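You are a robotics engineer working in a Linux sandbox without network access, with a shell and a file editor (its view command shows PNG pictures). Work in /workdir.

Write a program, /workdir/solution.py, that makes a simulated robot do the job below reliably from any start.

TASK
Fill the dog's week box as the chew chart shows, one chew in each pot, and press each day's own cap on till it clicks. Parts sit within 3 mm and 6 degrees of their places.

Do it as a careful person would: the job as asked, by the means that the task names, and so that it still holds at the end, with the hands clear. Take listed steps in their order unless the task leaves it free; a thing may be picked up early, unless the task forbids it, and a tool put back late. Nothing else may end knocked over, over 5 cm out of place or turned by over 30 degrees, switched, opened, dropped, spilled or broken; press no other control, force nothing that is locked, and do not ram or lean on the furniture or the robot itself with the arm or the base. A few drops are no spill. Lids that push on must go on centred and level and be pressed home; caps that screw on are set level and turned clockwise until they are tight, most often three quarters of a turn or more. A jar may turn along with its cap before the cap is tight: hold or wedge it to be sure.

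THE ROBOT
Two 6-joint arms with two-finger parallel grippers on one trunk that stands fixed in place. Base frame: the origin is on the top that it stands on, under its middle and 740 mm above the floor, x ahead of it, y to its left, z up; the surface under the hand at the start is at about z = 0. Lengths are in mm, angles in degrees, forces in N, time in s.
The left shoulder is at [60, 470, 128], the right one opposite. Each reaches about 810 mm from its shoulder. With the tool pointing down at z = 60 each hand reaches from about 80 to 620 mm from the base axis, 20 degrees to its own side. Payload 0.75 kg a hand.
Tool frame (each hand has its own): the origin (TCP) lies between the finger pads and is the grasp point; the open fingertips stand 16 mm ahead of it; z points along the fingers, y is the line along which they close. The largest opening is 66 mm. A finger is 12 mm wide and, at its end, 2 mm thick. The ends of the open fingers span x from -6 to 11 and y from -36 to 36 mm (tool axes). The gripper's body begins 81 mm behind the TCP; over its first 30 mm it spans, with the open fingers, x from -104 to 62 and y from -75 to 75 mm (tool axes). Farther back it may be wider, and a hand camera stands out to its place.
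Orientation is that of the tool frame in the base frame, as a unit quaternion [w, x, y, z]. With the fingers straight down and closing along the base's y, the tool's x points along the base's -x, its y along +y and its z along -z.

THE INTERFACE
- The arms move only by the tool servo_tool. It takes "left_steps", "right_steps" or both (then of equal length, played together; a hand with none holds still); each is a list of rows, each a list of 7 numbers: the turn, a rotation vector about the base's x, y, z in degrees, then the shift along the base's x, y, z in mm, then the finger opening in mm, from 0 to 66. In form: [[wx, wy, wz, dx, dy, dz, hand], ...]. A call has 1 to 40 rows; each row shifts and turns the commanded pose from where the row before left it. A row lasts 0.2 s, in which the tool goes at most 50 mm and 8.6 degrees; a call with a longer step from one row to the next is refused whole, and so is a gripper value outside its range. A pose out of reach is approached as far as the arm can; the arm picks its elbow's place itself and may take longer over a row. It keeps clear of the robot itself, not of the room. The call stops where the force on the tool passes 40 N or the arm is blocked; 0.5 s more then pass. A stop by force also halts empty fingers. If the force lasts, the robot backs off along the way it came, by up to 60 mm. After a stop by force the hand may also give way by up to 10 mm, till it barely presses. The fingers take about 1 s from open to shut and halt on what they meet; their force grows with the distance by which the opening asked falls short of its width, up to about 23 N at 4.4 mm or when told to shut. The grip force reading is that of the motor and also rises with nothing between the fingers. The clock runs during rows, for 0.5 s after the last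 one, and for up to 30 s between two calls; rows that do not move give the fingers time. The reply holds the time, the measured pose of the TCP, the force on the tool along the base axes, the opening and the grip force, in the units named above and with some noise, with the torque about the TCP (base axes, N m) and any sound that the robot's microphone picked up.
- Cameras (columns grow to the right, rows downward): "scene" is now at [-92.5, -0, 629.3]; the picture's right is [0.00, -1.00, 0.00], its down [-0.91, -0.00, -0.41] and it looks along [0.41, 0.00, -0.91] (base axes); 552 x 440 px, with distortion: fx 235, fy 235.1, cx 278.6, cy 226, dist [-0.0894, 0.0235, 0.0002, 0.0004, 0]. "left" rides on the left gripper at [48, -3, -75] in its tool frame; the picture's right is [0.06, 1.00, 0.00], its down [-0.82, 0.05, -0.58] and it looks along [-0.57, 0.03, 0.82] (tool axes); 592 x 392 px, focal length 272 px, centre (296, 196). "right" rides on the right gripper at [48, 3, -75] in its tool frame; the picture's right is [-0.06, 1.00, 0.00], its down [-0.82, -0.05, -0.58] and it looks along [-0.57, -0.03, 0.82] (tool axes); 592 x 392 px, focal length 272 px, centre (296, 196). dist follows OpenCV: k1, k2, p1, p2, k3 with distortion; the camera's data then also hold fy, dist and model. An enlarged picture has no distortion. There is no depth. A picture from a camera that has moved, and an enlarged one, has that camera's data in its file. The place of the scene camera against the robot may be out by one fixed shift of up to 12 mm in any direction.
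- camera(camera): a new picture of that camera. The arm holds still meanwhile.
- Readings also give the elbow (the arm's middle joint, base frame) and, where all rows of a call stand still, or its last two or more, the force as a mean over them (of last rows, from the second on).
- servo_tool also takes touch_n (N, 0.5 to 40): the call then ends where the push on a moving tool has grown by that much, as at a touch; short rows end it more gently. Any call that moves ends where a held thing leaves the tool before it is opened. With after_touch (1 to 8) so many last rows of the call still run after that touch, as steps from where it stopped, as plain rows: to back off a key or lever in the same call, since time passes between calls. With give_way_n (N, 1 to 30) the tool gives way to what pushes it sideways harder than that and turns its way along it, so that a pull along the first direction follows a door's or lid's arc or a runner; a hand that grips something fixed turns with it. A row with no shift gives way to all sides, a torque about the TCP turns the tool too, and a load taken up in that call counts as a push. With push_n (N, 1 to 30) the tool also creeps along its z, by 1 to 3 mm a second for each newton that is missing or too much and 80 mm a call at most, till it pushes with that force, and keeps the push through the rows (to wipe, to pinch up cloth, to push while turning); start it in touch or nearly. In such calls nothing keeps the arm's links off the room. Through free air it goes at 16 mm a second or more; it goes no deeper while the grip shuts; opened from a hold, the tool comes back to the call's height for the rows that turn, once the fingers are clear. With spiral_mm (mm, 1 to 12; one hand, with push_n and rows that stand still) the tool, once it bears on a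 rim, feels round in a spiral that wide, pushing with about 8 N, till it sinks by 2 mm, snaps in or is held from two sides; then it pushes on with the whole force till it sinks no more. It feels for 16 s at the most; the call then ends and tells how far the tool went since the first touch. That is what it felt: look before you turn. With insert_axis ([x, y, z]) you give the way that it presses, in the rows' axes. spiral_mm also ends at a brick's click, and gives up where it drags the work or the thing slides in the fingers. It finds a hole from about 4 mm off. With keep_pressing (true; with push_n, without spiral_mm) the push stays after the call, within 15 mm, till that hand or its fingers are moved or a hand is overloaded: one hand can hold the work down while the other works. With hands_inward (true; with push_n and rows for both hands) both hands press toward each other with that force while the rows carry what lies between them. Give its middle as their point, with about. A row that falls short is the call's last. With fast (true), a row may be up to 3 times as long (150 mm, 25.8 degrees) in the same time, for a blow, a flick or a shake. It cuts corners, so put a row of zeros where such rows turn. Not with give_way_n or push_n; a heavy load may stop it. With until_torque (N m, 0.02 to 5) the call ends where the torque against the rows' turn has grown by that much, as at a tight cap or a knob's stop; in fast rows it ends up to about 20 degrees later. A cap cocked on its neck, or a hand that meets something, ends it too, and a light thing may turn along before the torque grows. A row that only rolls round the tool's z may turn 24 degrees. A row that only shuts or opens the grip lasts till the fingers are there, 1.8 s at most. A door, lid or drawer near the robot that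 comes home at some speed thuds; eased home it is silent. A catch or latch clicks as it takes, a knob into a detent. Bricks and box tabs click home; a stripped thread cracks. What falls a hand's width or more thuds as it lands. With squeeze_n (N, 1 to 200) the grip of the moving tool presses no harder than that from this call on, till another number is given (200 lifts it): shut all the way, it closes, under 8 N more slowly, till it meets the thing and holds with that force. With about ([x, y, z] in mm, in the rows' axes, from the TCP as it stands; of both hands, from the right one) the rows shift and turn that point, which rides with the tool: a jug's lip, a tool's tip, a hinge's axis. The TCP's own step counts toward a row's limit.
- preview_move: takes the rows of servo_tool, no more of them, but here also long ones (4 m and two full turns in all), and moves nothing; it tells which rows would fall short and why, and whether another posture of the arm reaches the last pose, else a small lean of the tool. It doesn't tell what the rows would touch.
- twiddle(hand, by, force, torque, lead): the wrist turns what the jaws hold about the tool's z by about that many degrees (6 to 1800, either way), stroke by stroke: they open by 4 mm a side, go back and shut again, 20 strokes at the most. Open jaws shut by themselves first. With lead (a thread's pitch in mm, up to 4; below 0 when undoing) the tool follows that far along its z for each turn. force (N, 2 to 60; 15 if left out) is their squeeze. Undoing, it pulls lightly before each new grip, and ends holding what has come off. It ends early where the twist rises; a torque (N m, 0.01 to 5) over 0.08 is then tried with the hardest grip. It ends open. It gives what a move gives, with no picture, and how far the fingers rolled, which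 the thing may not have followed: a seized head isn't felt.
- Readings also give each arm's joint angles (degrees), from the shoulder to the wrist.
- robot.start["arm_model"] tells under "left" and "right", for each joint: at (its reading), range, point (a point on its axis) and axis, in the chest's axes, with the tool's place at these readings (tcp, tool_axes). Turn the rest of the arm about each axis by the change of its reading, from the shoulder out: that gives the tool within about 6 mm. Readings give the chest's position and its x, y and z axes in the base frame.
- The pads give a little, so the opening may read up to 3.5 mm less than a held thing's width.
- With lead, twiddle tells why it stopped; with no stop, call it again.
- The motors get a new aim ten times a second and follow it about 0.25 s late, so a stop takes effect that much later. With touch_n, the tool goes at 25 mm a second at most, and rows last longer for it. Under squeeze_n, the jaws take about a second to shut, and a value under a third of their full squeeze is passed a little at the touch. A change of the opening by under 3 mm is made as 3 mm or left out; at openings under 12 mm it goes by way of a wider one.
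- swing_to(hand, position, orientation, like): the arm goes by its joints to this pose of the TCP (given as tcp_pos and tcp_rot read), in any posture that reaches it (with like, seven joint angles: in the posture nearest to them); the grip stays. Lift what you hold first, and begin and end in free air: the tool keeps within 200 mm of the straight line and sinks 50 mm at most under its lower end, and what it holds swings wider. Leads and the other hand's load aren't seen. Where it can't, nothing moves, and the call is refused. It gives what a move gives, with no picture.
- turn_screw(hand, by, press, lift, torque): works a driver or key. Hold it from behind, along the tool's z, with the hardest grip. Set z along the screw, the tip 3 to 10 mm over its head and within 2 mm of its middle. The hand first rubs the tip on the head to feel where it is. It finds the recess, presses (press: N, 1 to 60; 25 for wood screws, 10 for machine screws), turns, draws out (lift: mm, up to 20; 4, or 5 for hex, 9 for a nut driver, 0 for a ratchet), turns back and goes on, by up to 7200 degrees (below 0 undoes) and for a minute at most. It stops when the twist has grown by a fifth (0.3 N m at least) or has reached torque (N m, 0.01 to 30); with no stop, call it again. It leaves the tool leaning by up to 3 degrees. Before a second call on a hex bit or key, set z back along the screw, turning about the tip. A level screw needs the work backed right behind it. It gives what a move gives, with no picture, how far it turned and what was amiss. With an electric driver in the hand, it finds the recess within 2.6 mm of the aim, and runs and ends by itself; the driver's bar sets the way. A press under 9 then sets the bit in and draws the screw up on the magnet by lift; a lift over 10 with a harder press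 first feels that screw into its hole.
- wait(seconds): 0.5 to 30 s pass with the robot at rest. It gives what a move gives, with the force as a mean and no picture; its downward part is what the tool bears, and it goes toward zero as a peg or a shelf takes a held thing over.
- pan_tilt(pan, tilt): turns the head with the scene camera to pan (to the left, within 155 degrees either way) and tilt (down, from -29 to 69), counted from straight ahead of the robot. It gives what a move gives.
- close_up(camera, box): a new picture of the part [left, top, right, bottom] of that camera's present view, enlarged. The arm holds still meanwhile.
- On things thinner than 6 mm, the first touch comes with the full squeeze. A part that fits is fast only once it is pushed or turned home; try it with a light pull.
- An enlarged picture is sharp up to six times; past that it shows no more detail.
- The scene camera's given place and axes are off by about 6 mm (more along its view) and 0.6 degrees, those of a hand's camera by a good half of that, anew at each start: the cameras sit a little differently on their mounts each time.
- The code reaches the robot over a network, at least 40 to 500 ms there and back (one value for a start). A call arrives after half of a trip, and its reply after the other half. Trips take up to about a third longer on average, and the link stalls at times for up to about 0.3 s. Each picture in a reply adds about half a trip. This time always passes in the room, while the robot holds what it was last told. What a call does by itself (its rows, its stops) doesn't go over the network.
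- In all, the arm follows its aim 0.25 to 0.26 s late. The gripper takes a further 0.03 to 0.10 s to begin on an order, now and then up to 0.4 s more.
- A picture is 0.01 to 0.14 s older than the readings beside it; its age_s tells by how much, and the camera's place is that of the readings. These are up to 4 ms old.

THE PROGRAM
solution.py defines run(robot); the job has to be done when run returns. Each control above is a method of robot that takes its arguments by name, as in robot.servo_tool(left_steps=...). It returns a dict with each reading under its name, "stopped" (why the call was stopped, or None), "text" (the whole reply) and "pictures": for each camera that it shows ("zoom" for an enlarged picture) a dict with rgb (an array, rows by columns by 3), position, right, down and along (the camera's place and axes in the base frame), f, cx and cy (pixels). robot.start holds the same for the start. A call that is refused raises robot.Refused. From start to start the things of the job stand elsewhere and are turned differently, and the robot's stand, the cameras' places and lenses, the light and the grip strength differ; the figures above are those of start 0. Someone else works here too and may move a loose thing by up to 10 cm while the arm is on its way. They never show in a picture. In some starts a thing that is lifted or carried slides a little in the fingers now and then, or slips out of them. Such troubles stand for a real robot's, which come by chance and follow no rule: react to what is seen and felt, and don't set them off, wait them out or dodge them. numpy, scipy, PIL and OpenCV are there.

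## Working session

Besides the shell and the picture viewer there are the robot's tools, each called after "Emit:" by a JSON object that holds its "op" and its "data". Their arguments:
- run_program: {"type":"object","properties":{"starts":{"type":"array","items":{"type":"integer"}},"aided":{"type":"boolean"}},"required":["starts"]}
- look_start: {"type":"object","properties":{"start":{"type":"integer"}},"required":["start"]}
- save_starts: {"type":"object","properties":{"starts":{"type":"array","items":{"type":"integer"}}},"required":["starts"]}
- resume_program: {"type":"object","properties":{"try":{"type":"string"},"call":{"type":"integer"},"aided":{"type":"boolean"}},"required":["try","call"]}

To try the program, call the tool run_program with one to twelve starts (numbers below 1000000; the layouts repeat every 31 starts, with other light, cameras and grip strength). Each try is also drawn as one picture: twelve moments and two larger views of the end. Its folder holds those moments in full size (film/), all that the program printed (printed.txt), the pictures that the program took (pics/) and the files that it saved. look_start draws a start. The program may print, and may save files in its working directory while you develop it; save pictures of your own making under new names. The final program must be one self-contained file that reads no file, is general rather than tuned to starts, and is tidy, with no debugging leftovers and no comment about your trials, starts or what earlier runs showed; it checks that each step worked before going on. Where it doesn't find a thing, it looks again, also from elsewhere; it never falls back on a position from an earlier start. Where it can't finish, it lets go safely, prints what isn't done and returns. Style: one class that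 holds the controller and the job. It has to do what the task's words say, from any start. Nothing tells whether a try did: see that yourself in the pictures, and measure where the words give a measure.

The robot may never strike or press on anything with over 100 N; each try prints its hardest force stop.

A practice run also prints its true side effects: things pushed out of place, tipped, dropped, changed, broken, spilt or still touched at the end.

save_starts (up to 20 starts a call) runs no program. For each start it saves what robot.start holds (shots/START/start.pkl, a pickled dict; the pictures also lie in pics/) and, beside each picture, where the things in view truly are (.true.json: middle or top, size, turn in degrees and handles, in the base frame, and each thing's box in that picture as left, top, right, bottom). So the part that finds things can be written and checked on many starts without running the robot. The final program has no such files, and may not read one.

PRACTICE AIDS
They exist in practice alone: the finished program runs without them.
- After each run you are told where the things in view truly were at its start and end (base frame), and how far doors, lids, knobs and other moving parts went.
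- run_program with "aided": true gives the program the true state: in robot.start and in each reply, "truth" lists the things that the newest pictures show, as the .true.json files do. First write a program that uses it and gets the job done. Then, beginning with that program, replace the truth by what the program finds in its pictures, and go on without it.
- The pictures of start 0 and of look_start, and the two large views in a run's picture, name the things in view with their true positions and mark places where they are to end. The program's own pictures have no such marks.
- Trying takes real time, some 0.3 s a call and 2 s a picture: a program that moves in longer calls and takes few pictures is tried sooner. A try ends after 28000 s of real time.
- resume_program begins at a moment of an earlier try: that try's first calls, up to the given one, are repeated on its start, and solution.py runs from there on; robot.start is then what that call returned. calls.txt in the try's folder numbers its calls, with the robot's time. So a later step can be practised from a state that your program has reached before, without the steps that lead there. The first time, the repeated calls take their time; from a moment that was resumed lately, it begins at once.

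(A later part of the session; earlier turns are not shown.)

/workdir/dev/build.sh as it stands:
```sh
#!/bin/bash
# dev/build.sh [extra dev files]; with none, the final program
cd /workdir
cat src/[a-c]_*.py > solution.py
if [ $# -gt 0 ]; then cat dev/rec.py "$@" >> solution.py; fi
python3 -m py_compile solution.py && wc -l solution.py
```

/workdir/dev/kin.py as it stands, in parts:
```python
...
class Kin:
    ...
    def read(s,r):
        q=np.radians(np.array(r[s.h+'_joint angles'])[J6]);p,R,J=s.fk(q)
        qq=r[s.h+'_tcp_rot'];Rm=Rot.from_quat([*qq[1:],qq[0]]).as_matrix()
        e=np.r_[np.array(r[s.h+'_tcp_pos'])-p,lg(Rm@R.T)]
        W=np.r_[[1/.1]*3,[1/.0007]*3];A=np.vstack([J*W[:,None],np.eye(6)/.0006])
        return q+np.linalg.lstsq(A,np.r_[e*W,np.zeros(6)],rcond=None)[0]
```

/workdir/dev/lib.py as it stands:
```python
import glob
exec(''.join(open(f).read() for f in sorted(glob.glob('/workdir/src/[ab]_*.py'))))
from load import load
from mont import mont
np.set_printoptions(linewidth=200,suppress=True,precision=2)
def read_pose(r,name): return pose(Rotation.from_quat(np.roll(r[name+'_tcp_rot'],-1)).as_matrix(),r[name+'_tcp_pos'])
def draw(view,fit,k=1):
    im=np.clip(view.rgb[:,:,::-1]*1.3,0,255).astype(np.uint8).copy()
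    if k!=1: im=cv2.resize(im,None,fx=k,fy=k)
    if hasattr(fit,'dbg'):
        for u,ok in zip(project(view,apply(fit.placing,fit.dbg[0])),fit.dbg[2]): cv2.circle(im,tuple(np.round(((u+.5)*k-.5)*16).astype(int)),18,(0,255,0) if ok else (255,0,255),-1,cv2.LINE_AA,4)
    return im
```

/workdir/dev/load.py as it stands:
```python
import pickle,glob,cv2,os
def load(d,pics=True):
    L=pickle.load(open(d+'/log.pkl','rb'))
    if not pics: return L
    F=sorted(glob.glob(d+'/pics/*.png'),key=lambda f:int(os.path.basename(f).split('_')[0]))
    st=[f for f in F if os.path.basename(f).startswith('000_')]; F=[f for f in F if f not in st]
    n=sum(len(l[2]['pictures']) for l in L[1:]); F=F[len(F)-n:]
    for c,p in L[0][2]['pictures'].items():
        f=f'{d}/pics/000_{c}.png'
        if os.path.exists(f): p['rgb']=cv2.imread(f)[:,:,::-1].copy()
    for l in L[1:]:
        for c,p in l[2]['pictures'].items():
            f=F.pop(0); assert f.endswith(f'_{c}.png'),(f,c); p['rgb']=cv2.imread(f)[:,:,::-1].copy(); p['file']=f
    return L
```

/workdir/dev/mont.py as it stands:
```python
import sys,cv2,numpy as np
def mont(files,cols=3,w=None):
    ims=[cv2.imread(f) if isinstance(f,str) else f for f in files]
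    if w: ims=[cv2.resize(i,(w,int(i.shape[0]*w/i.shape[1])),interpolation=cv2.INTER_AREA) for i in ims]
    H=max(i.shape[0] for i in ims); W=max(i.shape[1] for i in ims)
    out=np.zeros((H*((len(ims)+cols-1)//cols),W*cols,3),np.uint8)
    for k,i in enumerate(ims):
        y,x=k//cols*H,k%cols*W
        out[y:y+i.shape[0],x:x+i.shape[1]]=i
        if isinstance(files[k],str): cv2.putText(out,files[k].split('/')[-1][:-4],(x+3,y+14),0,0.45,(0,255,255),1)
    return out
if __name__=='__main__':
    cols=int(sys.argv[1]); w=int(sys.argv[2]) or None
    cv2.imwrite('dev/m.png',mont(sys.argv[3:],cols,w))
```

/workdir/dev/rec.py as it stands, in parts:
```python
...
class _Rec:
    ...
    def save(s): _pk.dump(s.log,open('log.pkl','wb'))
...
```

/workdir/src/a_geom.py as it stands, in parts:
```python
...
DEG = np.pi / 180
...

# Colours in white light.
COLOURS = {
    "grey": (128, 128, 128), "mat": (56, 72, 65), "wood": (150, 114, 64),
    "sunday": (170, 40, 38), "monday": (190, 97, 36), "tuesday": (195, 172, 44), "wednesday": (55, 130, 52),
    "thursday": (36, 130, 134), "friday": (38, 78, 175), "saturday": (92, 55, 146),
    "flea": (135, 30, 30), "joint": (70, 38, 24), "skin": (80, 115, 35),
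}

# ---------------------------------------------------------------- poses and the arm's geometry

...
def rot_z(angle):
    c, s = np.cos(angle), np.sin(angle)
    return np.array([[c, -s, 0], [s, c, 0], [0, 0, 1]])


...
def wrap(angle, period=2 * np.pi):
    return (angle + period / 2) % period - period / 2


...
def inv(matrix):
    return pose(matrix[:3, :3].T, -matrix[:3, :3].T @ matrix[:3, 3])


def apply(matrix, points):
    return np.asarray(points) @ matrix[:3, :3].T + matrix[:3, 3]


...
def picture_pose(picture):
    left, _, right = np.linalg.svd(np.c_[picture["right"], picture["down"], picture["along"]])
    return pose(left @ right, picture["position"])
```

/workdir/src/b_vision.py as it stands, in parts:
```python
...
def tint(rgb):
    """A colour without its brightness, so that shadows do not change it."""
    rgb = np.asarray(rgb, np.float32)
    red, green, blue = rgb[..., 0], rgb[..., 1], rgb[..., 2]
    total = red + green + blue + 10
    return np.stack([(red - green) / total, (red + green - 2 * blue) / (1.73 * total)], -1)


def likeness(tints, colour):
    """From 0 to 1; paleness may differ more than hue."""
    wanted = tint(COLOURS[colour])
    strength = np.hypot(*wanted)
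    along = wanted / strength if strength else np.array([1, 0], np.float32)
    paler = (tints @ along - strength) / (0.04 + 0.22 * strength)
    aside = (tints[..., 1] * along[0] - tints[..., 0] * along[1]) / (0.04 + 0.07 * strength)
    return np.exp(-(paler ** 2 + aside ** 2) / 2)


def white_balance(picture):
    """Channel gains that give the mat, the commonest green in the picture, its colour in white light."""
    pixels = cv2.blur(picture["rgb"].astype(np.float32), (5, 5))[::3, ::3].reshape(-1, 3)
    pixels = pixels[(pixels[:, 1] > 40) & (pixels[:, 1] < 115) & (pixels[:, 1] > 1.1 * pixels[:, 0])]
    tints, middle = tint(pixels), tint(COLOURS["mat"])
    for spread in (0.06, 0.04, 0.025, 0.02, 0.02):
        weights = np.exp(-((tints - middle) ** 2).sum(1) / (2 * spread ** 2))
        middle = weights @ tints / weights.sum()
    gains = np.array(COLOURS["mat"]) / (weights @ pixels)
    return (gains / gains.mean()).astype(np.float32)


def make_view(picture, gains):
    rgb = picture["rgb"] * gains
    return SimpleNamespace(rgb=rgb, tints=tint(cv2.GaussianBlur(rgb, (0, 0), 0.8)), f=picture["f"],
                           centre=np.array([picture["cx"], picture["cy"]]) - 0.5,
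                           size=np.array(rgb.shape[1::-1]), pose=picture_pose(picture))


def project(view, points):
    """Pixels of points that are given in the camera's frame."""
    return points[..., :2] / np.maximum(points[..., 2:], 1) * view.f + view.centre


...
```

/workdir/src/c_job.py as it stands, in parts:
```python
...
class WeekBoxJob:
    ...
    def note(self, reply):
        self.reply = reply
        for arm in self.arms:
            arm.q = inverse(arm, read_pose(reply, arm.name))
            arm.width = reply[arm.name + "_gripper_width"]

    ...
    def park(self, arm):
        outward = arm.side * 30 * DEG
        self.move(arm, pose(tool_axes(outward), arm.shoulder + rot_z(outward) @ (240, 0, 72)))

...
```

```bash
cd /workdir && for s in 0 19 26; do echo "#### $s"; awk '/=====/{cap=($0~/day/)} cap' runs/009_start$s/dev.txt | grep -E "=====|OFFSET|rim|push|SOUND|STOP|end" | sed 's/  */ /g' | cut -c1-140; done | head -120
```

```text
#### 0
[99] ===== saturday
[116] OFFSET [0. 0. 0.]
[121] rim [-0.57 -0.76 36.46 0.49 -0.02]
[123] push 4 [ 0.12 -0.26 35.57 0.57 -0.1 ] F [2.7, 3.7, 6.1] true [-0.14 1.5 34. ] 1
[125] push 8 [ 1.03 -1.02 33.16 0.49 -0.01] F [1.8, 4.3, 5.3] true [-0.14 1.5 32. ] 1
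[127] push 12 [ 2.83 -2. 30.36 0.41 0.07] F [1.1, 5.1, 11.7] true [ 0.81 0.45 29. ] 1
[128] SOUND heard: snap
[129] push 16 [ 2.38 -2.02 28.95 0.57 0.08] F [0.1, 5.5, 17.7] true [-0.19 0.5 28. ] 0
[135] end [-0.19 0.5 28. ] 0 [163.0, -19.0, 18.0]
[135] ===== thursday
[149] OFFSET [ 1.8 -0.88 0. ]
[156] rim [ 1.82 -1.17 37.11 0.21 0.39]
[158] push 4 [ 2.11 -0.82 36.83 0.21 0.22] F [1.4, 4.3, 5.3] true [ 1.67 0.22 36. ] 2
[160] push 8 [ 2.26 -0.06 35.57 0.31 -0.01] F [2.3, 5.8, 8.4] true [ 1.72 1.22 34. ] 4
[162] push 10 [ 2.33 0.35 33.68 0.39 -0.08] F [1.1, 7.6, 9.3] true [ 1.72 1.22 33. ] 8
[171] push 8 [-0.32 0.75 46.61] F [0.5, 2.1, 12.1] true [-0.33 0.33 29. ] 1
[173] push 12 [-0.22 0.65 46.21] F [1.9, 6.2, 17.6] true [-0.33 0.33 29. ] 1
[174] SOUND heard: snap
[175] push 16 [-0.56 0.74 45.91] F [3.8, 9.7, 22.0] true [-0.33 0.33 28. ] 0
[179] end [-0.33 0.33 28. ] 0 [163.0, -19.0, 18.0]
[179] ===== tuesday
[191] OFFSET [0.6 2.94 0. ]
[196] rim [ 0.13 2.93 37.11 0.27 -0.15]
[198] push 4 [-0.07 3.03 37.11 0.27 -0.15] F [-0.4, -0.9, 7.7] true [-0.26 4.14 36. ] 1
[200] push 8 [-0.33 3.03 36.9 0.43 -0.14] F [1.1, 1.4, 13.5] true [-1.25 4.19 36. ] 1
[202] push 10 [-0.31 3.05 36.42 0.36 -0.23] F [0.1, -1.7, 14.0] true [-1.25 4.19 35. ] 2
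[208] end [-2.2 5.25 32. ] 15 [163.0, -19.0, 18.0]
[208] ===== monday
[219] OFFSET [ 0.3 -3.99 0. ]
[228] rim [-1.07 -3.65 37.84 0.37 0.16]
[230] push 4 [-1.31 -3.52 37.86 0.45 0.08] F [-0.4, -0.6, 9.8] true [-1.66 -2.39 36. ] 1
[232] push 8 [-1.54 -3.4 37.67 0.54 0. ] F [3.3, 15.1, 18.1] true [-2.66 -2.33 36. ] 1
[234] push 10 [-1.65 -3.34 37.6 0.54 -0.16] F [-0.3, -4.6, 12.6] true [-2.61 -1.33 36. ] 1
[244] push 8 [ 0.23 0.01 46.76] F [4.7, 18.6, 15.5] true [-0.45 1.56 29. ] 0
[246] push 12 [ 0.15 -0.17 46.78] F [-1.8, -5.0, 13.6] true [-0.45 1.56 29. ] 0
[248] push 16 [ 0.05 -0.07 46.38] F [-0.4, -1.4, 17.2] true [-0.45 1.56 29. ] 2
[249] SOUND heard: snap
[250] push 20 [ 0.21 -0.18 45.68] F [3.0, 13.6, 26.8] true [-0.51 0.56 28. ] 0
[254] end [-0.51 0.56 28. ] 0 [163.0, -19.0, 18.0]
#### 19
[82] ===== saturday
[97] OFFSET [0. 0. 0.]
[104] rim [ 0.25 0.29 35.39 0.04 -0.06]
[106] push 4 [ 0.7 -0.16 34.39 -0.13 0.09] F [0.0, 1.6, 4.1] true [ 0.82 0.12 34. ] 1
[108] push 8 [ 1.12 -0.77 29.9 -0.22 0.32] F [1.5, 3.4, 4.9] true [-0.18 0.11 29. ] 1
[110] push 12 [ 0.93 -0.6 29.51 0.02 0.24] F [5.8, 8.1, 17.4] true [-0.18 0.11 29. ] 1
[112] push 16 [ 0.81 -0.55 29.21 0.1 0.16] F [3.6, 7.4, 20.2] true [-0.18 0.11 29. ] 0
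[114] push 20 [ 0.77 -0.25 28.3 0.26 -0.01] F [5.3, 6.6, 21.8] true [-0.18 0.11 29. ] 0
[116] push 24 [ 1.28 -0.41 26.79 0.26 -0.02] F [1.9, 2.2, 20.8] true [-0.18 0.11 29. ] 0
[126] push 8 [-0.16 0.19 47.02] F [4.4, 5.3, 16.3] true [-0.18 0.11 29. ] 0
[128] push 12 [-0.16 0.09 46.92] F [2.7, 4.5, 16.9] true [-0.18 0.11 29. ] 1
[130] push 16 [-0.21 0.12 46.73] F [1.8, 2.3, 20.3] true [-0.18 0.11 29. ] 1
[131] SOUND heard: snap
[132] push 20 [-0.76 0.13 46.24] F [5.4, 8.4, 25.4] true [-0.18 0.11 28. ] 0
[136] end [-0.18 0.11 28. ] 0 [325.0, 6.0, 18.0]
[136] ===== friday
[148] OFFSET [-1. -1.73 0. ]
[157] rim [ 0.14 -2.06 37.56 0.34 -0.1 ]
[159] push 4 [ 0.48 -1.04 36.25 0.43 -0.19] F [5.1, 7.9, 6.0] true [-0.17 -0.7 35. ] 1
[161] push 8 [ 1.14 0.21 34.72 0.52 -0.45] F [7.9, 7.8, 8.5] true [ 0.81 0.32 34. ] 2
[163] push 10 [ 1.6 -0.05 32.42 0.59 -0.37] F [4.5, 6.2, 11.0] true [ 0.81 0.32 31. ] 8
[172] push 8 [-0.17 -1.12 47.1 ] F [6.5, 10.0, 16.4] true [-0.19 0.3 29. ] 0
[174] push 12 [ 0.03 -1.31 47. ] F [3.8, 5.8, 18.5] true [-0.17 -0.7 29. ] 1
[176] push 16 [ 0.28 -1.27 46.91] F [0.0, 0.5, 17.2] true [-0.17 -0.7 29. ] 1
[178] push 20 [ 0.57 -1.05 46.6 ] F [4.2, 4.4, 22.9] true [-0.17 -0.7 29. ] 1
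[179] SOUND heard: snap
[180] push 24 [ 0.14 -0.89 46.09] F [0.6, 2.1, 23.1] true [-0.19 0.3 28. ] 0
[184] end [-0.19 0.3 28. ] 0 [325.0, 6.0, 18.0]
[184] ===== wednesday
[195] OFFSET [ 2.24 -1.99 0. ]
[198] rim [ 1.91 -1.73 36.93 -0.01 0.1 ]
[200] push 4 [ 1.87 -0.29 34.9 0.23 -0.14] F [9.1, 13.9, 8.4] true [ 1.81 -0.27 34. ] 4
[202] push 8 [ 2.81 -0.05 33.12 -0.01 0.09] F [4.5, 7.9, 8.8] true [ 2.79 0.75 32. ] 8
[204] push 10 [ 2.51 0.01 31.83 0.23 0.01] F [4.4, 7.7, 11.5] true [ 1.79 0.73 31. ] 10
[213] push 8 [ 1.12 -0.6 47.08] F [-6.5, -10.5, 5.5] true [ 0.58 0.73 29. ] 0
[215] push 12 [ 1.19 -0.61 47. ] F [7.5, 12.9, 19.1] true [ 0.58 0.73 29. ] 0
[217] push 16 [ 1.28 -0.51 46.8 ] F [4.7, 7.4, 19.1] true [ 0.58 0.73 29. ] 1
[219] push 20 [ 1.23 -0.59 46.81] F [-2.5, -6.7, 17.7] true [ 0.58 0.73 29. ] 1
[220] SOUND heard: snap
[221] push 24 [ 0.97 -0.33 45.79] F [8.7, 14.3, 28.5] true [-0.42 0.69 28. ] 0
[225] end [-0.42 0.69 28. ] 0 [324.0, 5.0, 18.0]
#### 26
[89] ===== thursday
[104] OFFSET [0. 0. 0.]
[111] rim [ 0.23 -0.8 36.53 -0.15 0.03]
[113] push 4 [-0.28 -0.09 32.98 0.12 -0.22] F [2.2, 4.8, 4.6] true [ 0.04 0.41 32. ] 1
[115] push 8 [-0.51 0.03 29.89 0.28 -0.27] F [-4.4, -8.5, 7.4] true [ 0.04 0.41 29. ] 1
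[117] push 12 [-0.28 -0.1 29.67 0.12 -0.22] F [2.9, 4.6, 16.3] true [ 0.04 0.41 29. ] 1
[118] SOUND heard: snap
[119] push 16 [-0.22 -0.38 28.57 0.12 -0.22] F [2.4, 4.2, 19.4] true [ 0.04 0.41 28. ] 0
[125] end [ 0.04 0.41 28. ] 0 [328.0, -16.0, 18.0]
[125] ===== tuesday
[136] OFFSET [ 2. -0.01 0. ]
[145] rim [ 1.79 -1.64 38.04 -0.17 0.65]
[147] push 4 [ 1.55 -1.16 37.46 -0.01 0.61] F [2.3, 4.2, 3.6] true [ 1.6 0.26 35. ] 2
[149] push 8 [-0.61 0.52 31.24 0.52 0.11] F [-1.2, -3.0, 3.6] true [-0.25 0.6 30. ] 2
[151] push 10 [-0.64 0.4 30.03 0.47 0.21] F [5.6, 8.7, 16.6] true [-0.25 0.6 29. ] 2
[160] push 8 [-0.01 -0.16 47.13] F [1.8, 2.4, 14.0] true [-0.25 0.6 29. ] 1
[161] SOUND heard: snap
[162] push 12 [-0.14 -0.36 46.02] F [1.4, -0.2, 14.7] true [-0.25 0.6 28. ] 0
[166] end [-0.25 0.6 28. ] 0 [328.0, -16.0, 18.0]
[166] ===== monday
[180] OFFSET [2.68 1.36 0. ]
[187] rim [ 2.17 0.34 41.19 -0.25 0.72]
[189] push 4 [ 2.13 0.42 41.09 -0.35 0.66] F [2.9, 4.2, 9.7] true [ 2.48 0.83 40. ] 11
[191] push 8 [ 2. 0.45 41.09 -0.25 0.72] F [4.7, 6.8, 16.6] true [ 2.48 0.83 40. ] 11
[193] push 10 [ 1.92 0.51 40.99 -0.24 0.71] F [6.8, 7.4, 17.6] true [ 1.65 1.39 40. ] 11
[199] end [ 2.48 0.83 40. ] 11 [328.0, -16.0, 18.0]
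[199] ===== sunday
[212] OFFSET [-0.78 3.92 0. ]
[221] rim [-0.49 3.23 37.37 0.05 -0.1 ]
[223] push 4 [-0.51 3.43 37.17 0.15 -0.05] F [1.2, 2.6, 7.1] true [-0.32 3.59 36. ] 1
[225] push 8 [-0.64 3.4 36.87 0.15 -0.05] F [1.9, 3.5, 13.7] true [-0.32 3.59 36. ] 2
[227] push 10 [-0.83 3.35 36.27 0.26 0.01] F [4.7, 5.8, 15.4] true [-0.32 3.59 35. ] 3
[233] end [-0.88 2.76 32. ] 15 [328.0, -16.0, 18.0]
```

```bash
cd /workdir && for s in 0 19 26; do echo "#### $s"; awk '/=====/{cap=($0~/day/)} !cap' runs/009_start$s/dev.txt | grep -vE "look box|yaw|hover|width" | sed 's/  */ /g; s/off \[.*//; s/{.*//' | cut -c1-110 | tr '\n' ' ' | sed 's/=====/\n=====/g'; echo; done
```

```text
#### 0
[12] look chew flea True share 1.00 [305.85 318.47 4. ]  [14] look chew flea True share 0.71 [307.79 317.3 4. ]  [14] align [ 1.56 -0.94] [15] align [-0.81 -1.94] [16] align [-0.68 0.64] [17] align [-0.06 -0.01] [18] down [ 0.46 -0.4 9.86] [19] down [ 0.24 -0.77 9.76] [20] grip 15.4 3.2 [21] grip 15.4 2.7 [21] grasp [ -4.34 0. -26.15 0.18 0.54 2.79] [24] held 0.84 [ -4.93 0.3 -24.83 -0.27 0.44 1.96] [27] held 0.83 [ -5. 0.35 -24.71 0.01 0.23 1.9 ] [29] align [-0.3 0.53] [31] align [ 0.81 -0.55] [33] align [-1.13 0.87] [35] align [ 0.09 -0.84] [37] align [-0.25 0.78] [38] rel [ 1.52 0.23 28.36 -0.47 -0.45] [42] end [ 0.4 -0.08 14. ] 0 [45] look chew joint True share 1.00 [325.79 276.28 4. ]  [47] look chew joint True share 0.82 [325.94 274.88 4. ]  [47] align [ 0.84 -0.4 ] [48] align [ 0.35 -0. ] [49] down [ 0.26 0.58 10.66] [50] down [-0.23 0.52 8.87] [51] grip 17.0 5.0 [52] grip 17.0 4.4 [52] grasp [ -3.14 0. -25.27 0.1 -0.11 4.03] [55] held 0.83 [ -2.68 0.58 -24.79 1.88 -0.28 4.65] [58] held 0.88 [ -2.73 0.59 -24.67 2.27 -0.45 5.04] [60] align [0.15 0.54] [61] rel [ 0.91 0.27 28.84 0.1 -0.28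] [65] end [ 0.28 -3.49 14. ] 0 [68] look chew skin True share 1.00 [330.18 368.6 4. ]  [70] look chew skin False share 0.39 [330.18 368.6 4. ]  [70] align [ 0.95 -0.6 ] [71] align [-0.82 0.67] [72] align [-0.87 0.26] [73] align [-0.57 0.25] [74] align [-0.56 0.05] [75] down [0.51 0.03 9.6 ] [76] down [ 0.11 -0.06 9.52] [77] grip 16.3 4.7 [78] grip 16.3 4.1 [78] grasp [ -3.94 0. -25.72 0.03 0.08 0.8 ] [81] held 0.82 [ -3.74 0.43 -26. 1.29 -0.39 3.46] [84] held 0.76 [ -3.86 0.45 -25.69 1.33 -0.88 3.27] [86] align [-1.65 0.8 ] [88] align [-0.72 0.91] [90] align [-0.65 0.47] [92] align [-0.25 0.19] [93] rel [-0.25 0.12 31.49 -0.42 0.41] [97] end [-0.62 -2.85 14. ] 0 
#### 19
[12] look chew flea False share 0.41 [316. 376. 4.]  [14] look chew flea False share 0.19 [316. 376. 4.]  [14] align [-0.1 -0.47] [15] down [0.55 0.47 8.85] [16] grip 15.6 4.8 [17] grip 15.6 4.7 [17] grasp [ -4.41 0. -25.23 -0.08 0.29 0.31] [20] held 0.06 [ -4.41 0. -25.23 -0.08 0.29 0.31] [23] held 0.13 [ -4.41 0. -25.23 -0.08 0.29 0.31] [25] align [ 0.01 -1.1 ] [27] align [ 0.23 -0.68] [29] align [ 0.05 -0.46] [30] rel [-0.11 -0.51 27.84 -0.06 0.06] [34] end [-4.22 0.22 14. ] 0 [37] look chew joint False share 0.10 [337. 334. 4.]  [39] look chew joint False share 0.20 [337. 334. 4.]  [39] align [-0.28 -0.35] [40] down [0.24 0.02 8.69] [41] grip 17.3 4.2 [42] grip 17.3 3.7 [42] grasp [ -4.32 0. -25.07 -0.21 0.02 26.48] [45] held 0.00 [ -4.32 0. -25.07 -0.21 0.02 26.48] [48] held 0.01 [ -4.32 0. -25.07 -0.21 0.02 26.48] [50] align [-0.02 0.12] [51] rel [-0.24 0.04 29.58 0.02 -0.14] [55] end [-4.23 1.02 14. ] 0 [58] look chew skin False share 0.42 [338. 426. 4.]  [60] look chew skin False share 0.18 [338. 426. 4.]  [60] align [-0.04 0.25] [61] down [ 0.49 -1.4 8.65] [62] grip 16.3 5.3 [63] grip 16.3 5.0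 [63] grasp [ -5.06 0. -24.94 -0.12 0.19 0.02] [66] held 0.26 [ -5.06 0. -24.94 -0.12 0.19 0.02] [69] held 0.24 [ -5.06 0. -24.94 -0.12 0.19 0.02] [71] align [ 0.97 -0.84] [73] align [0.12 0.61] [75] align [ 0.03 -0.48] [76] rel [ 0.13 0.31 30.5 -0.48 -0.52] [80] end [-3.25 2.84 14. ] 0 
#### 26
[12] look chew joint True share 1.00 [272.36 306.12 4. ]  [14] look chew joint True share 0.90 [275.01 305.93 4. ]  [14] align [1.65 0.89] [15] align [0.48 0.19] [16] down [-0.61 -0.45 8.22] [17] grip 16.7 6.4 [18] grip 16.7 5.6 [18] grasp [ -3.79 0. -24.43 -0.06 0.02 54.29] [21] held 0.90 [ -3.29 0.05 -24.75 -0.38 -0.03 54.19] [24] held 0.84 [ -3.36 0.03 -24.59 -0.53 -0.01 54.09] [26] align [0.3 0.15] [27] rel [ 0.46 -0.28 27.63 0.04 0.08] [31] end [ 0.33 -1.87 14. ] 0 [34] look chew joint True share 1.00 [314.92 229.78 4. ]  [36] look chew joint True share 0.82 [316.28 230.59 4. ]  [36] align [1.4 0.68] [37] align [-0.23 0.38] [38] down [0.47 0.14 8.37] [39] grip 17.3 3.7 [40] grip 17.3 4.1 [40] grasp [ -4.44 0. -24.78 -0.23 0.08 21.63] [43] held 0.95 [ -3.9 -0.06 -24.81 -1.65 -0.06 21.12] [46] held 0.69 [ -3.91 -0.09 -24.81 -1.63 -0.19 20.93] [48] align [0.96 0.16] [50] align [0.79 0.32] [52] align [0.53 0.55] [54] align [-0.99 -0.5 ] [56] align [-0.73 -0.05] [57] rel [-0.86 -0.67 27.19 0.08 0.28] [61] end [-0.19 -2.4 14. ] 0 [64] look chew skin True share 1.00 [237.74 220.61 4. ]  [66] look chew skin True share 0.81 [238.79 221.52 4. ]  [66] align [2.08 0.62] [67] align [0.23 0.71] [68] align [0.07 0.66] [69] align [-0.1 0.6] [70] align [-0.26 0.45] [71] down [ 0.79 -0.27 9.81] [72] down [0.73 0.5 8.7 ] [73] grip 16.3 3.2 [74] grip 16.3 2.7 [74] grasp [ -3.4 0. -24.99 -0.56 0.09 60.89] [77] held 0.84 [ -3.42 -0.11 -24.96 -1.63 -0.39 59.91] [80] held 0.83 [ -3.54 -0.12 -24.67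 -1.7 -0.74 59.74] [82] align [0.24 0.08] [83] rel [-0.21 0.46 29.09 0.08 -0.09] [87] end [ 0.9 -0.66 14. ] 0 
```

```bash
cd /workdir
cat > dev/t_col.py <<'EOF'
from lib import *
import pickle
# colours of caps / chews in the start pictures, by truth boxes
import json
S={}
for s in range(31):
    st=pickle.load(open(f'shots/{s}/start.pkl','rb'))
    for c,p in st['pictures'].items():
        g=white_balance(p);rgb=p['rgb']*g
        T=json.load(open(glob.glob(f'shots/{s}/pics/*{c}.true.json')[0]))
        T=T if isinstance(T,list) else T.get('things',T)
        for t in T:
            n=t['name'].split()
            if n[1] not in('cap','chew') or n[0]=='chew':continue
            l,u,r,b=t['box']
            if r-l<9 or min(l,u)<2 or r>rgb.shape[1]-3 or b>rgb.shape[0]-3: continue
            px=rgb[int(u):int(b)+1,int(l):int(r)+1].reshape(-1,3);tt=tint(px);w=tint(COLOURS[n[0]]);al=tt@w/np.hypot(*w);sd=abs(tt[:,1]*w[0]-tt[:,0]*w[1])/np.hypot(*w)
            k=(al>.55*np.percentile(al,92))&(sd<.12)
            if k.sum()>20 and np.percentile(al,92)>.13: S.setdefault((n[0],c=='scene'),[]).append([*np.median(px[k],0),s])
for k in sorted(S):
    x=np.array(S[k]);t=tint(x[:,:3]);sat=np.hypot(*t.T);hue=np.arctan2(t[:,1],t[:,0])/DEG;hue=np.median(hue)+wrap(hue-np.median(hue),360)
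    w=tint(COLOURS[k[0]]);print(k,len(x),np.median(x[:,:3],0).round(),'sat',np.percentile(sat,[2,15,50,85,98]),'hue',np.percentile(hue,[2,15,50,85,98]).round(),'now %.2f %.0f'%(np.hypot(*w),np.arctan2(w[1],w[0])/DEG))
EOF
python3 dev/t_col.py;  python3 dev/mont.py 4 440 runs/009_start19/fit_00{12,14,20,37,39,48,60,69}_*.jpg runs/009_start0/fit_00{14,47,70,84}_*.jpg
```

```text
Traceback (most recent call last):
  File "/workdir/dev/t_col.py", line 15, in <module>
    l,u,r,b=t['box']
            ~^^^^^^^
KeyError: 'box'
```

```bash
cd /workdir && python3 -c "
import json,glob
T=json.load(open(glob.glob('shots/3/pics/*left.true.json')[0]));print(str(T)[:500])"; sed -i "s/l,u,r,b=t\['box'\]/l,u,r,b=[v for k,v in t.items() if 'box' in k or 'pix' in k][0]/" dev/t_col.py; python3 dev/t_col.py
```

```text
{'time_s': 0.0, 'things': [{'name': 'week box', 'centre': [299.0, 76.0, 18.0], 'size': [340.0, 85.0, 36.0], 'yaw': -89.0, 'tilt': 0, 'foot_top_z': [0.0, 36.0]}, {'name': 'flea chew', 'centre': [228.0, 442.0, 12.0], 'size': [20.0, 20.0, 16.0], 'yaw': -79.0, 'tilt': 0, 'foot_top_z': [4.0, 20.0]}, {'name': 'joint chew', 'centre': [270.0, 422.0, 12.0], 'size': [18.0, 18.0, 16.0], 'yaw': -54.0, 'tilt': 0, 'foot_top_z': [4.0, 20.0]}, {'name': 'skin chew', 'centre': [216.0, 496.0, 12.0], 'size': [19.0,Traceback (most recent call last):
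  File "/workdir/dev/t_col.py", line 15, in <module>
    l,u,r,b=[v for k,v in t.items() if 'box' in k or 'pix' in k][0]
            ~~~~~~~~~~~~~~~~~~~~~~~~~~~~~~~~~~~~~~~~~~~~~~~~~~~~^^^
IndexError: list index out of range
```

View /workdir/dev/m.png

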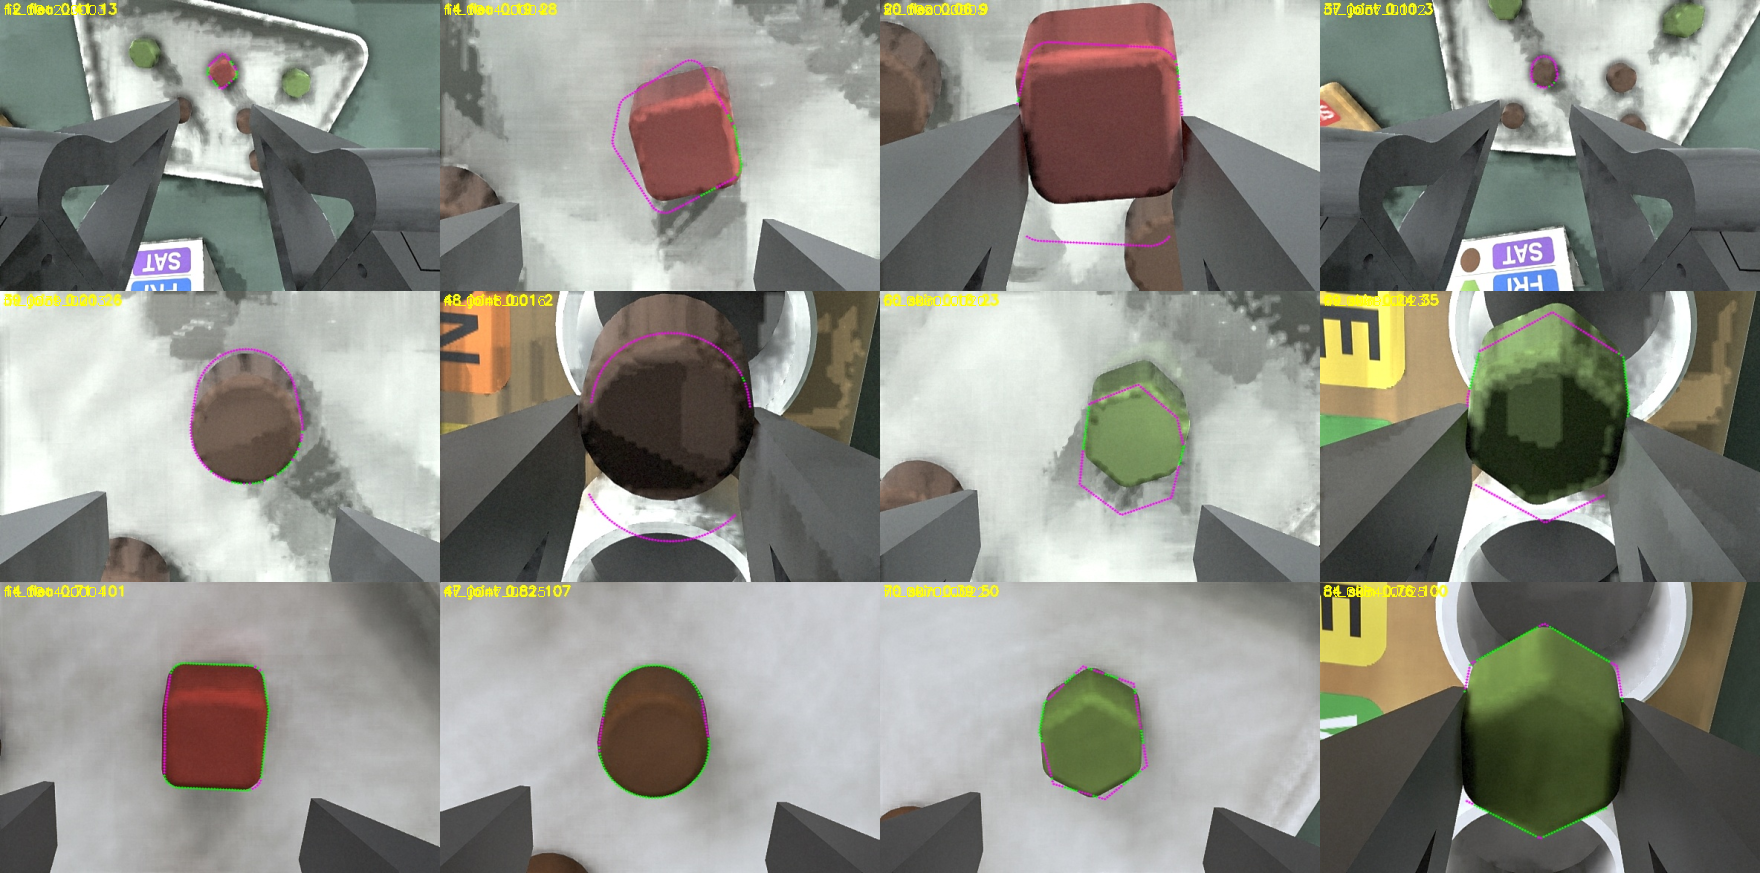

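```bash
cd /workdir && cat > dev/t_col.py <<'EOF'
from lib import *
import pickle,json
S={};ims=[]
for s in range(31):
    st=pickle.load(open(f'shots/{s}/start.pkl','rb'))
    for c in('left','right'):
        p=st['pictures'][c];v=make_view(p,white_balance(p));T=json.load(open(glob.glob(f'shots/{s}/pics/*{c}.true.json')[0]))['things']
        for t in T:
            n=t['name'].split()
            if n[1] not in('cap','chew') or n[0]=='chew':continue
            P=apply(inv(v.pose),t['centre']);u=project(v,P);R=int(v.f/P[2]*(38 if n[1]=='cap' else 24));x,y=u.astype(int)
            if min(x,y)<R or x+R>=v.size[0] or y+R>=v.size[1]:continue
            tt=v.tints[y-R:y+R,x-R:x+R];w=tint(COLOURS[n[0]]);al=tt@w/np.hypot(*w);sd=abs(tt[...,1]*w[0]-tt[...,0]*w[1])/np.hypot(*w)
            k=cv2.erode(((al>(.15 if n[1]=='cap' else .07))&(sd<.3*al+.01)).astype(np.uint8),np.ones((3,3)))>0
            if k.sum()>(v.f/P[2]*(22 if n[1]=='cap' else 9))**2: S.setdefault(n[0],[]).append([*np.median(v.rgb[y-R:y+R,x-R:x+R][k],0),s])
for k in sorted(S):
    x=np.array(S[k]);t=tint(x[:,:3]);sat=np.hypot(*t.T);hue=np.arctan2(t[:,1],t[:,0])/DEG;hue=np.median(hue)+wrap(hue-np.median(hue),360)
    w=tint(COLOURS[k]);print(k,len(x),np.median(x[:,:3],0).round(),'sat',np.percentile(sat,[0,15,50,85,100]),'hue',np.percentile(hue,[0,15,50,85,100]).round(),'now %.2f %.0f'%(np.hypot(*w),np.arctan2(w[1],w[0])/DEG))
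ims=[pickle.load(open(f'shots/{s}/start.pkl','rb'))['pictures']['left']['rgb'][:220,150:450,::-1].copy() for s in range(0,31)]
cv2.imwrite('dev/m.png',mont(ims[:30],6,296))
EOF
python3 dev/t_col.py
```

```text
flea 3 [85. 40. 37.] sat [0.31 0.32 0.33 0.35 0.36] hue [32. 32. 33. 34. 34.] now 0.59 30
friday 17 [ 27.  55. 117.] sat [0.38 0.42 0.45 0.47 0.48] hue [-110. -108. -107. -106. -106.] now 0.47 -106
joint 39 [49. 35. 30.] sat [0.14 0.15 0.16 0.18 0.29] hue [38. 51. 52. 53. 55.] now 0.33 47
monday 14 [145.  75.  30.] sat [0.41 0.45 0.47 0.47 0.47] hue [51. 52. 53. 53. 53.] now 0.47 53
saturday 4 [ 71.  44. 116.] sat [0.28 0.29 0.3  0.31 0.31] hue [-70. -69. -68. -68. -67.] now 0.30 -66
skin 7 [60. 81. 41.] sat [0.19 0.2  0.2  0.21 0.21] hue [118. 119. 120. 120. 120.] now 0.33 116
sunday 10 [128.  33.  29.] sat [0.51 0.51 0.56 0.58 0.6 ] hue [32. 32. 32. 32. 32.] now 0.59 31
thursday 10 [28. 91. 94.] sat [0.31 0.32 0.33 0.34 0.35] hue [-149. -149. -148. -148. -147.] now 0.36 -148
tuesday 5 [176. 156.  47.] sat [0.35 0.35 0.36 0.37 0.37] hue [80. 81. 82. 82. 82.] now 0.39 82
wednesday 10 [ 47. 106.  44.] sat [0.31 0.32 0.33 0.35 0.36] hue [147. 147. 147. 148. 149.] now 0.36 148
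```

```bash
cd /workdir
python3 - <<'EOF'
s=open('src/a_geom.py').read()
a=s.index('# Colours in white light');b=s.index('# ------')
s=s[:a]+'''# The mat's colour in white light, and for each other colour its hue (degrees) and least and most saturation.
MAT = (56, 72, 65)
COLOURS = {
    "grey": (0, -0.04, 0.04), "wood": (66, 0.17, 0.33),
    "sunday": (32, 0.42, 1), "monday": (53, 0.38, 1), "tuesday": (82, 0.29, 1), "wednesday": (147, 0.24, 1),
    "thursday": (-148, 0.23, 1), "friday": (-107, 0.27, 1), "saturday": (-68, 0.19, 1),
    "flea": (32, 0.22, 1), "joint": (50, 0.11, 0.38), "skin": (120, 0.13, 1),
}


'''+s[b:]
open('src/a_geom.py','w').write(s)
s=open('src/b_vision.py').read()
a=s.index('def likeness');b=s.index('def white_balance')
s=s[:a]+'''def likeness(tints, colour):
    """How well the tints agree with a colour, from 0 to 1."""
    hue, least, most = COLOURS[colour]
    along, aside = np.moveaxis(tints @ rot_z(hue * DEG)[:2, :2].astype(np.float32), -1, 0)
    paler, deeper = np.maximum(least - along, 0) / max(0.3 * least, 0.025), np.maximum(along - most, 0) / 0.04
    return np.exp(-(paler ** 2 + deeper ** 2 + (aside / (0.035 + 0.07 * np.abs(along))) ** 2) / 2)


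'''+s[b:]
s=s.replace('COLOURS["mat"]','MAT')
s=s.replace('''def project(view''','''def join_tiles(tiles):
    """One wide picture from enlarged parts of a camera's view."""
    size, f, centre = (1440, 800), 600.0, (720.0, 460.0)
    wide = dict(tiles[0], f=f, cx=centre[0], cy=centre[1])
    total, weights = np.zeros((*size[::-1], 3), np.float32), np.full((*size[::-1], 1), 1e-6, np.float32)

    def lens(picture):
        inner = np.array([[picture["f"], 0, picture["cx"] - 0.5], [0, picture["f"], picture["cy"] - 0.5], [0, 0, 1]])
        return inner @ picture_pose(picture)[:3, :3].T
    for tile in tiles:
        rows, columns = (np.minimum(np.arange(count), np.arange(count)[::-1]) for count in tile["rgb"].shape[:2])
        weight = np.minimum.outer(rows, columns).astype(np.float32)[..., None] ** 2
        warp = lens(wide) @ np.linalg.inv(lens(tile))
        total += cv2.warpPerspective(tile["rgb"] * weight, warp, size)
        weights += cv2.warpPerspective(weight, warp, size)[..., None]
    return dict(wide, rgb=total / weights)


def project(view''')
open('src/b_vision.py','w').write(s)
EOF
cat > dev/exp4.py <<'EOF'

def run(robot):
    robot=_Rec(robot);s=WeekBoxJob(robot)
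    for a in s.arms: s.park(a)
    s.note(robot.pan_tilt(pan=0,tilt=58));robot.tag='tile'
    for y in(36,196):
        for x in(0,168,336): robot.close_up(camera='scene',box=[x,y,x+216,y+172])
    robot.save()
EOF
dev/build.sh dev/exp4.py
```

```text
673 solution.py
```

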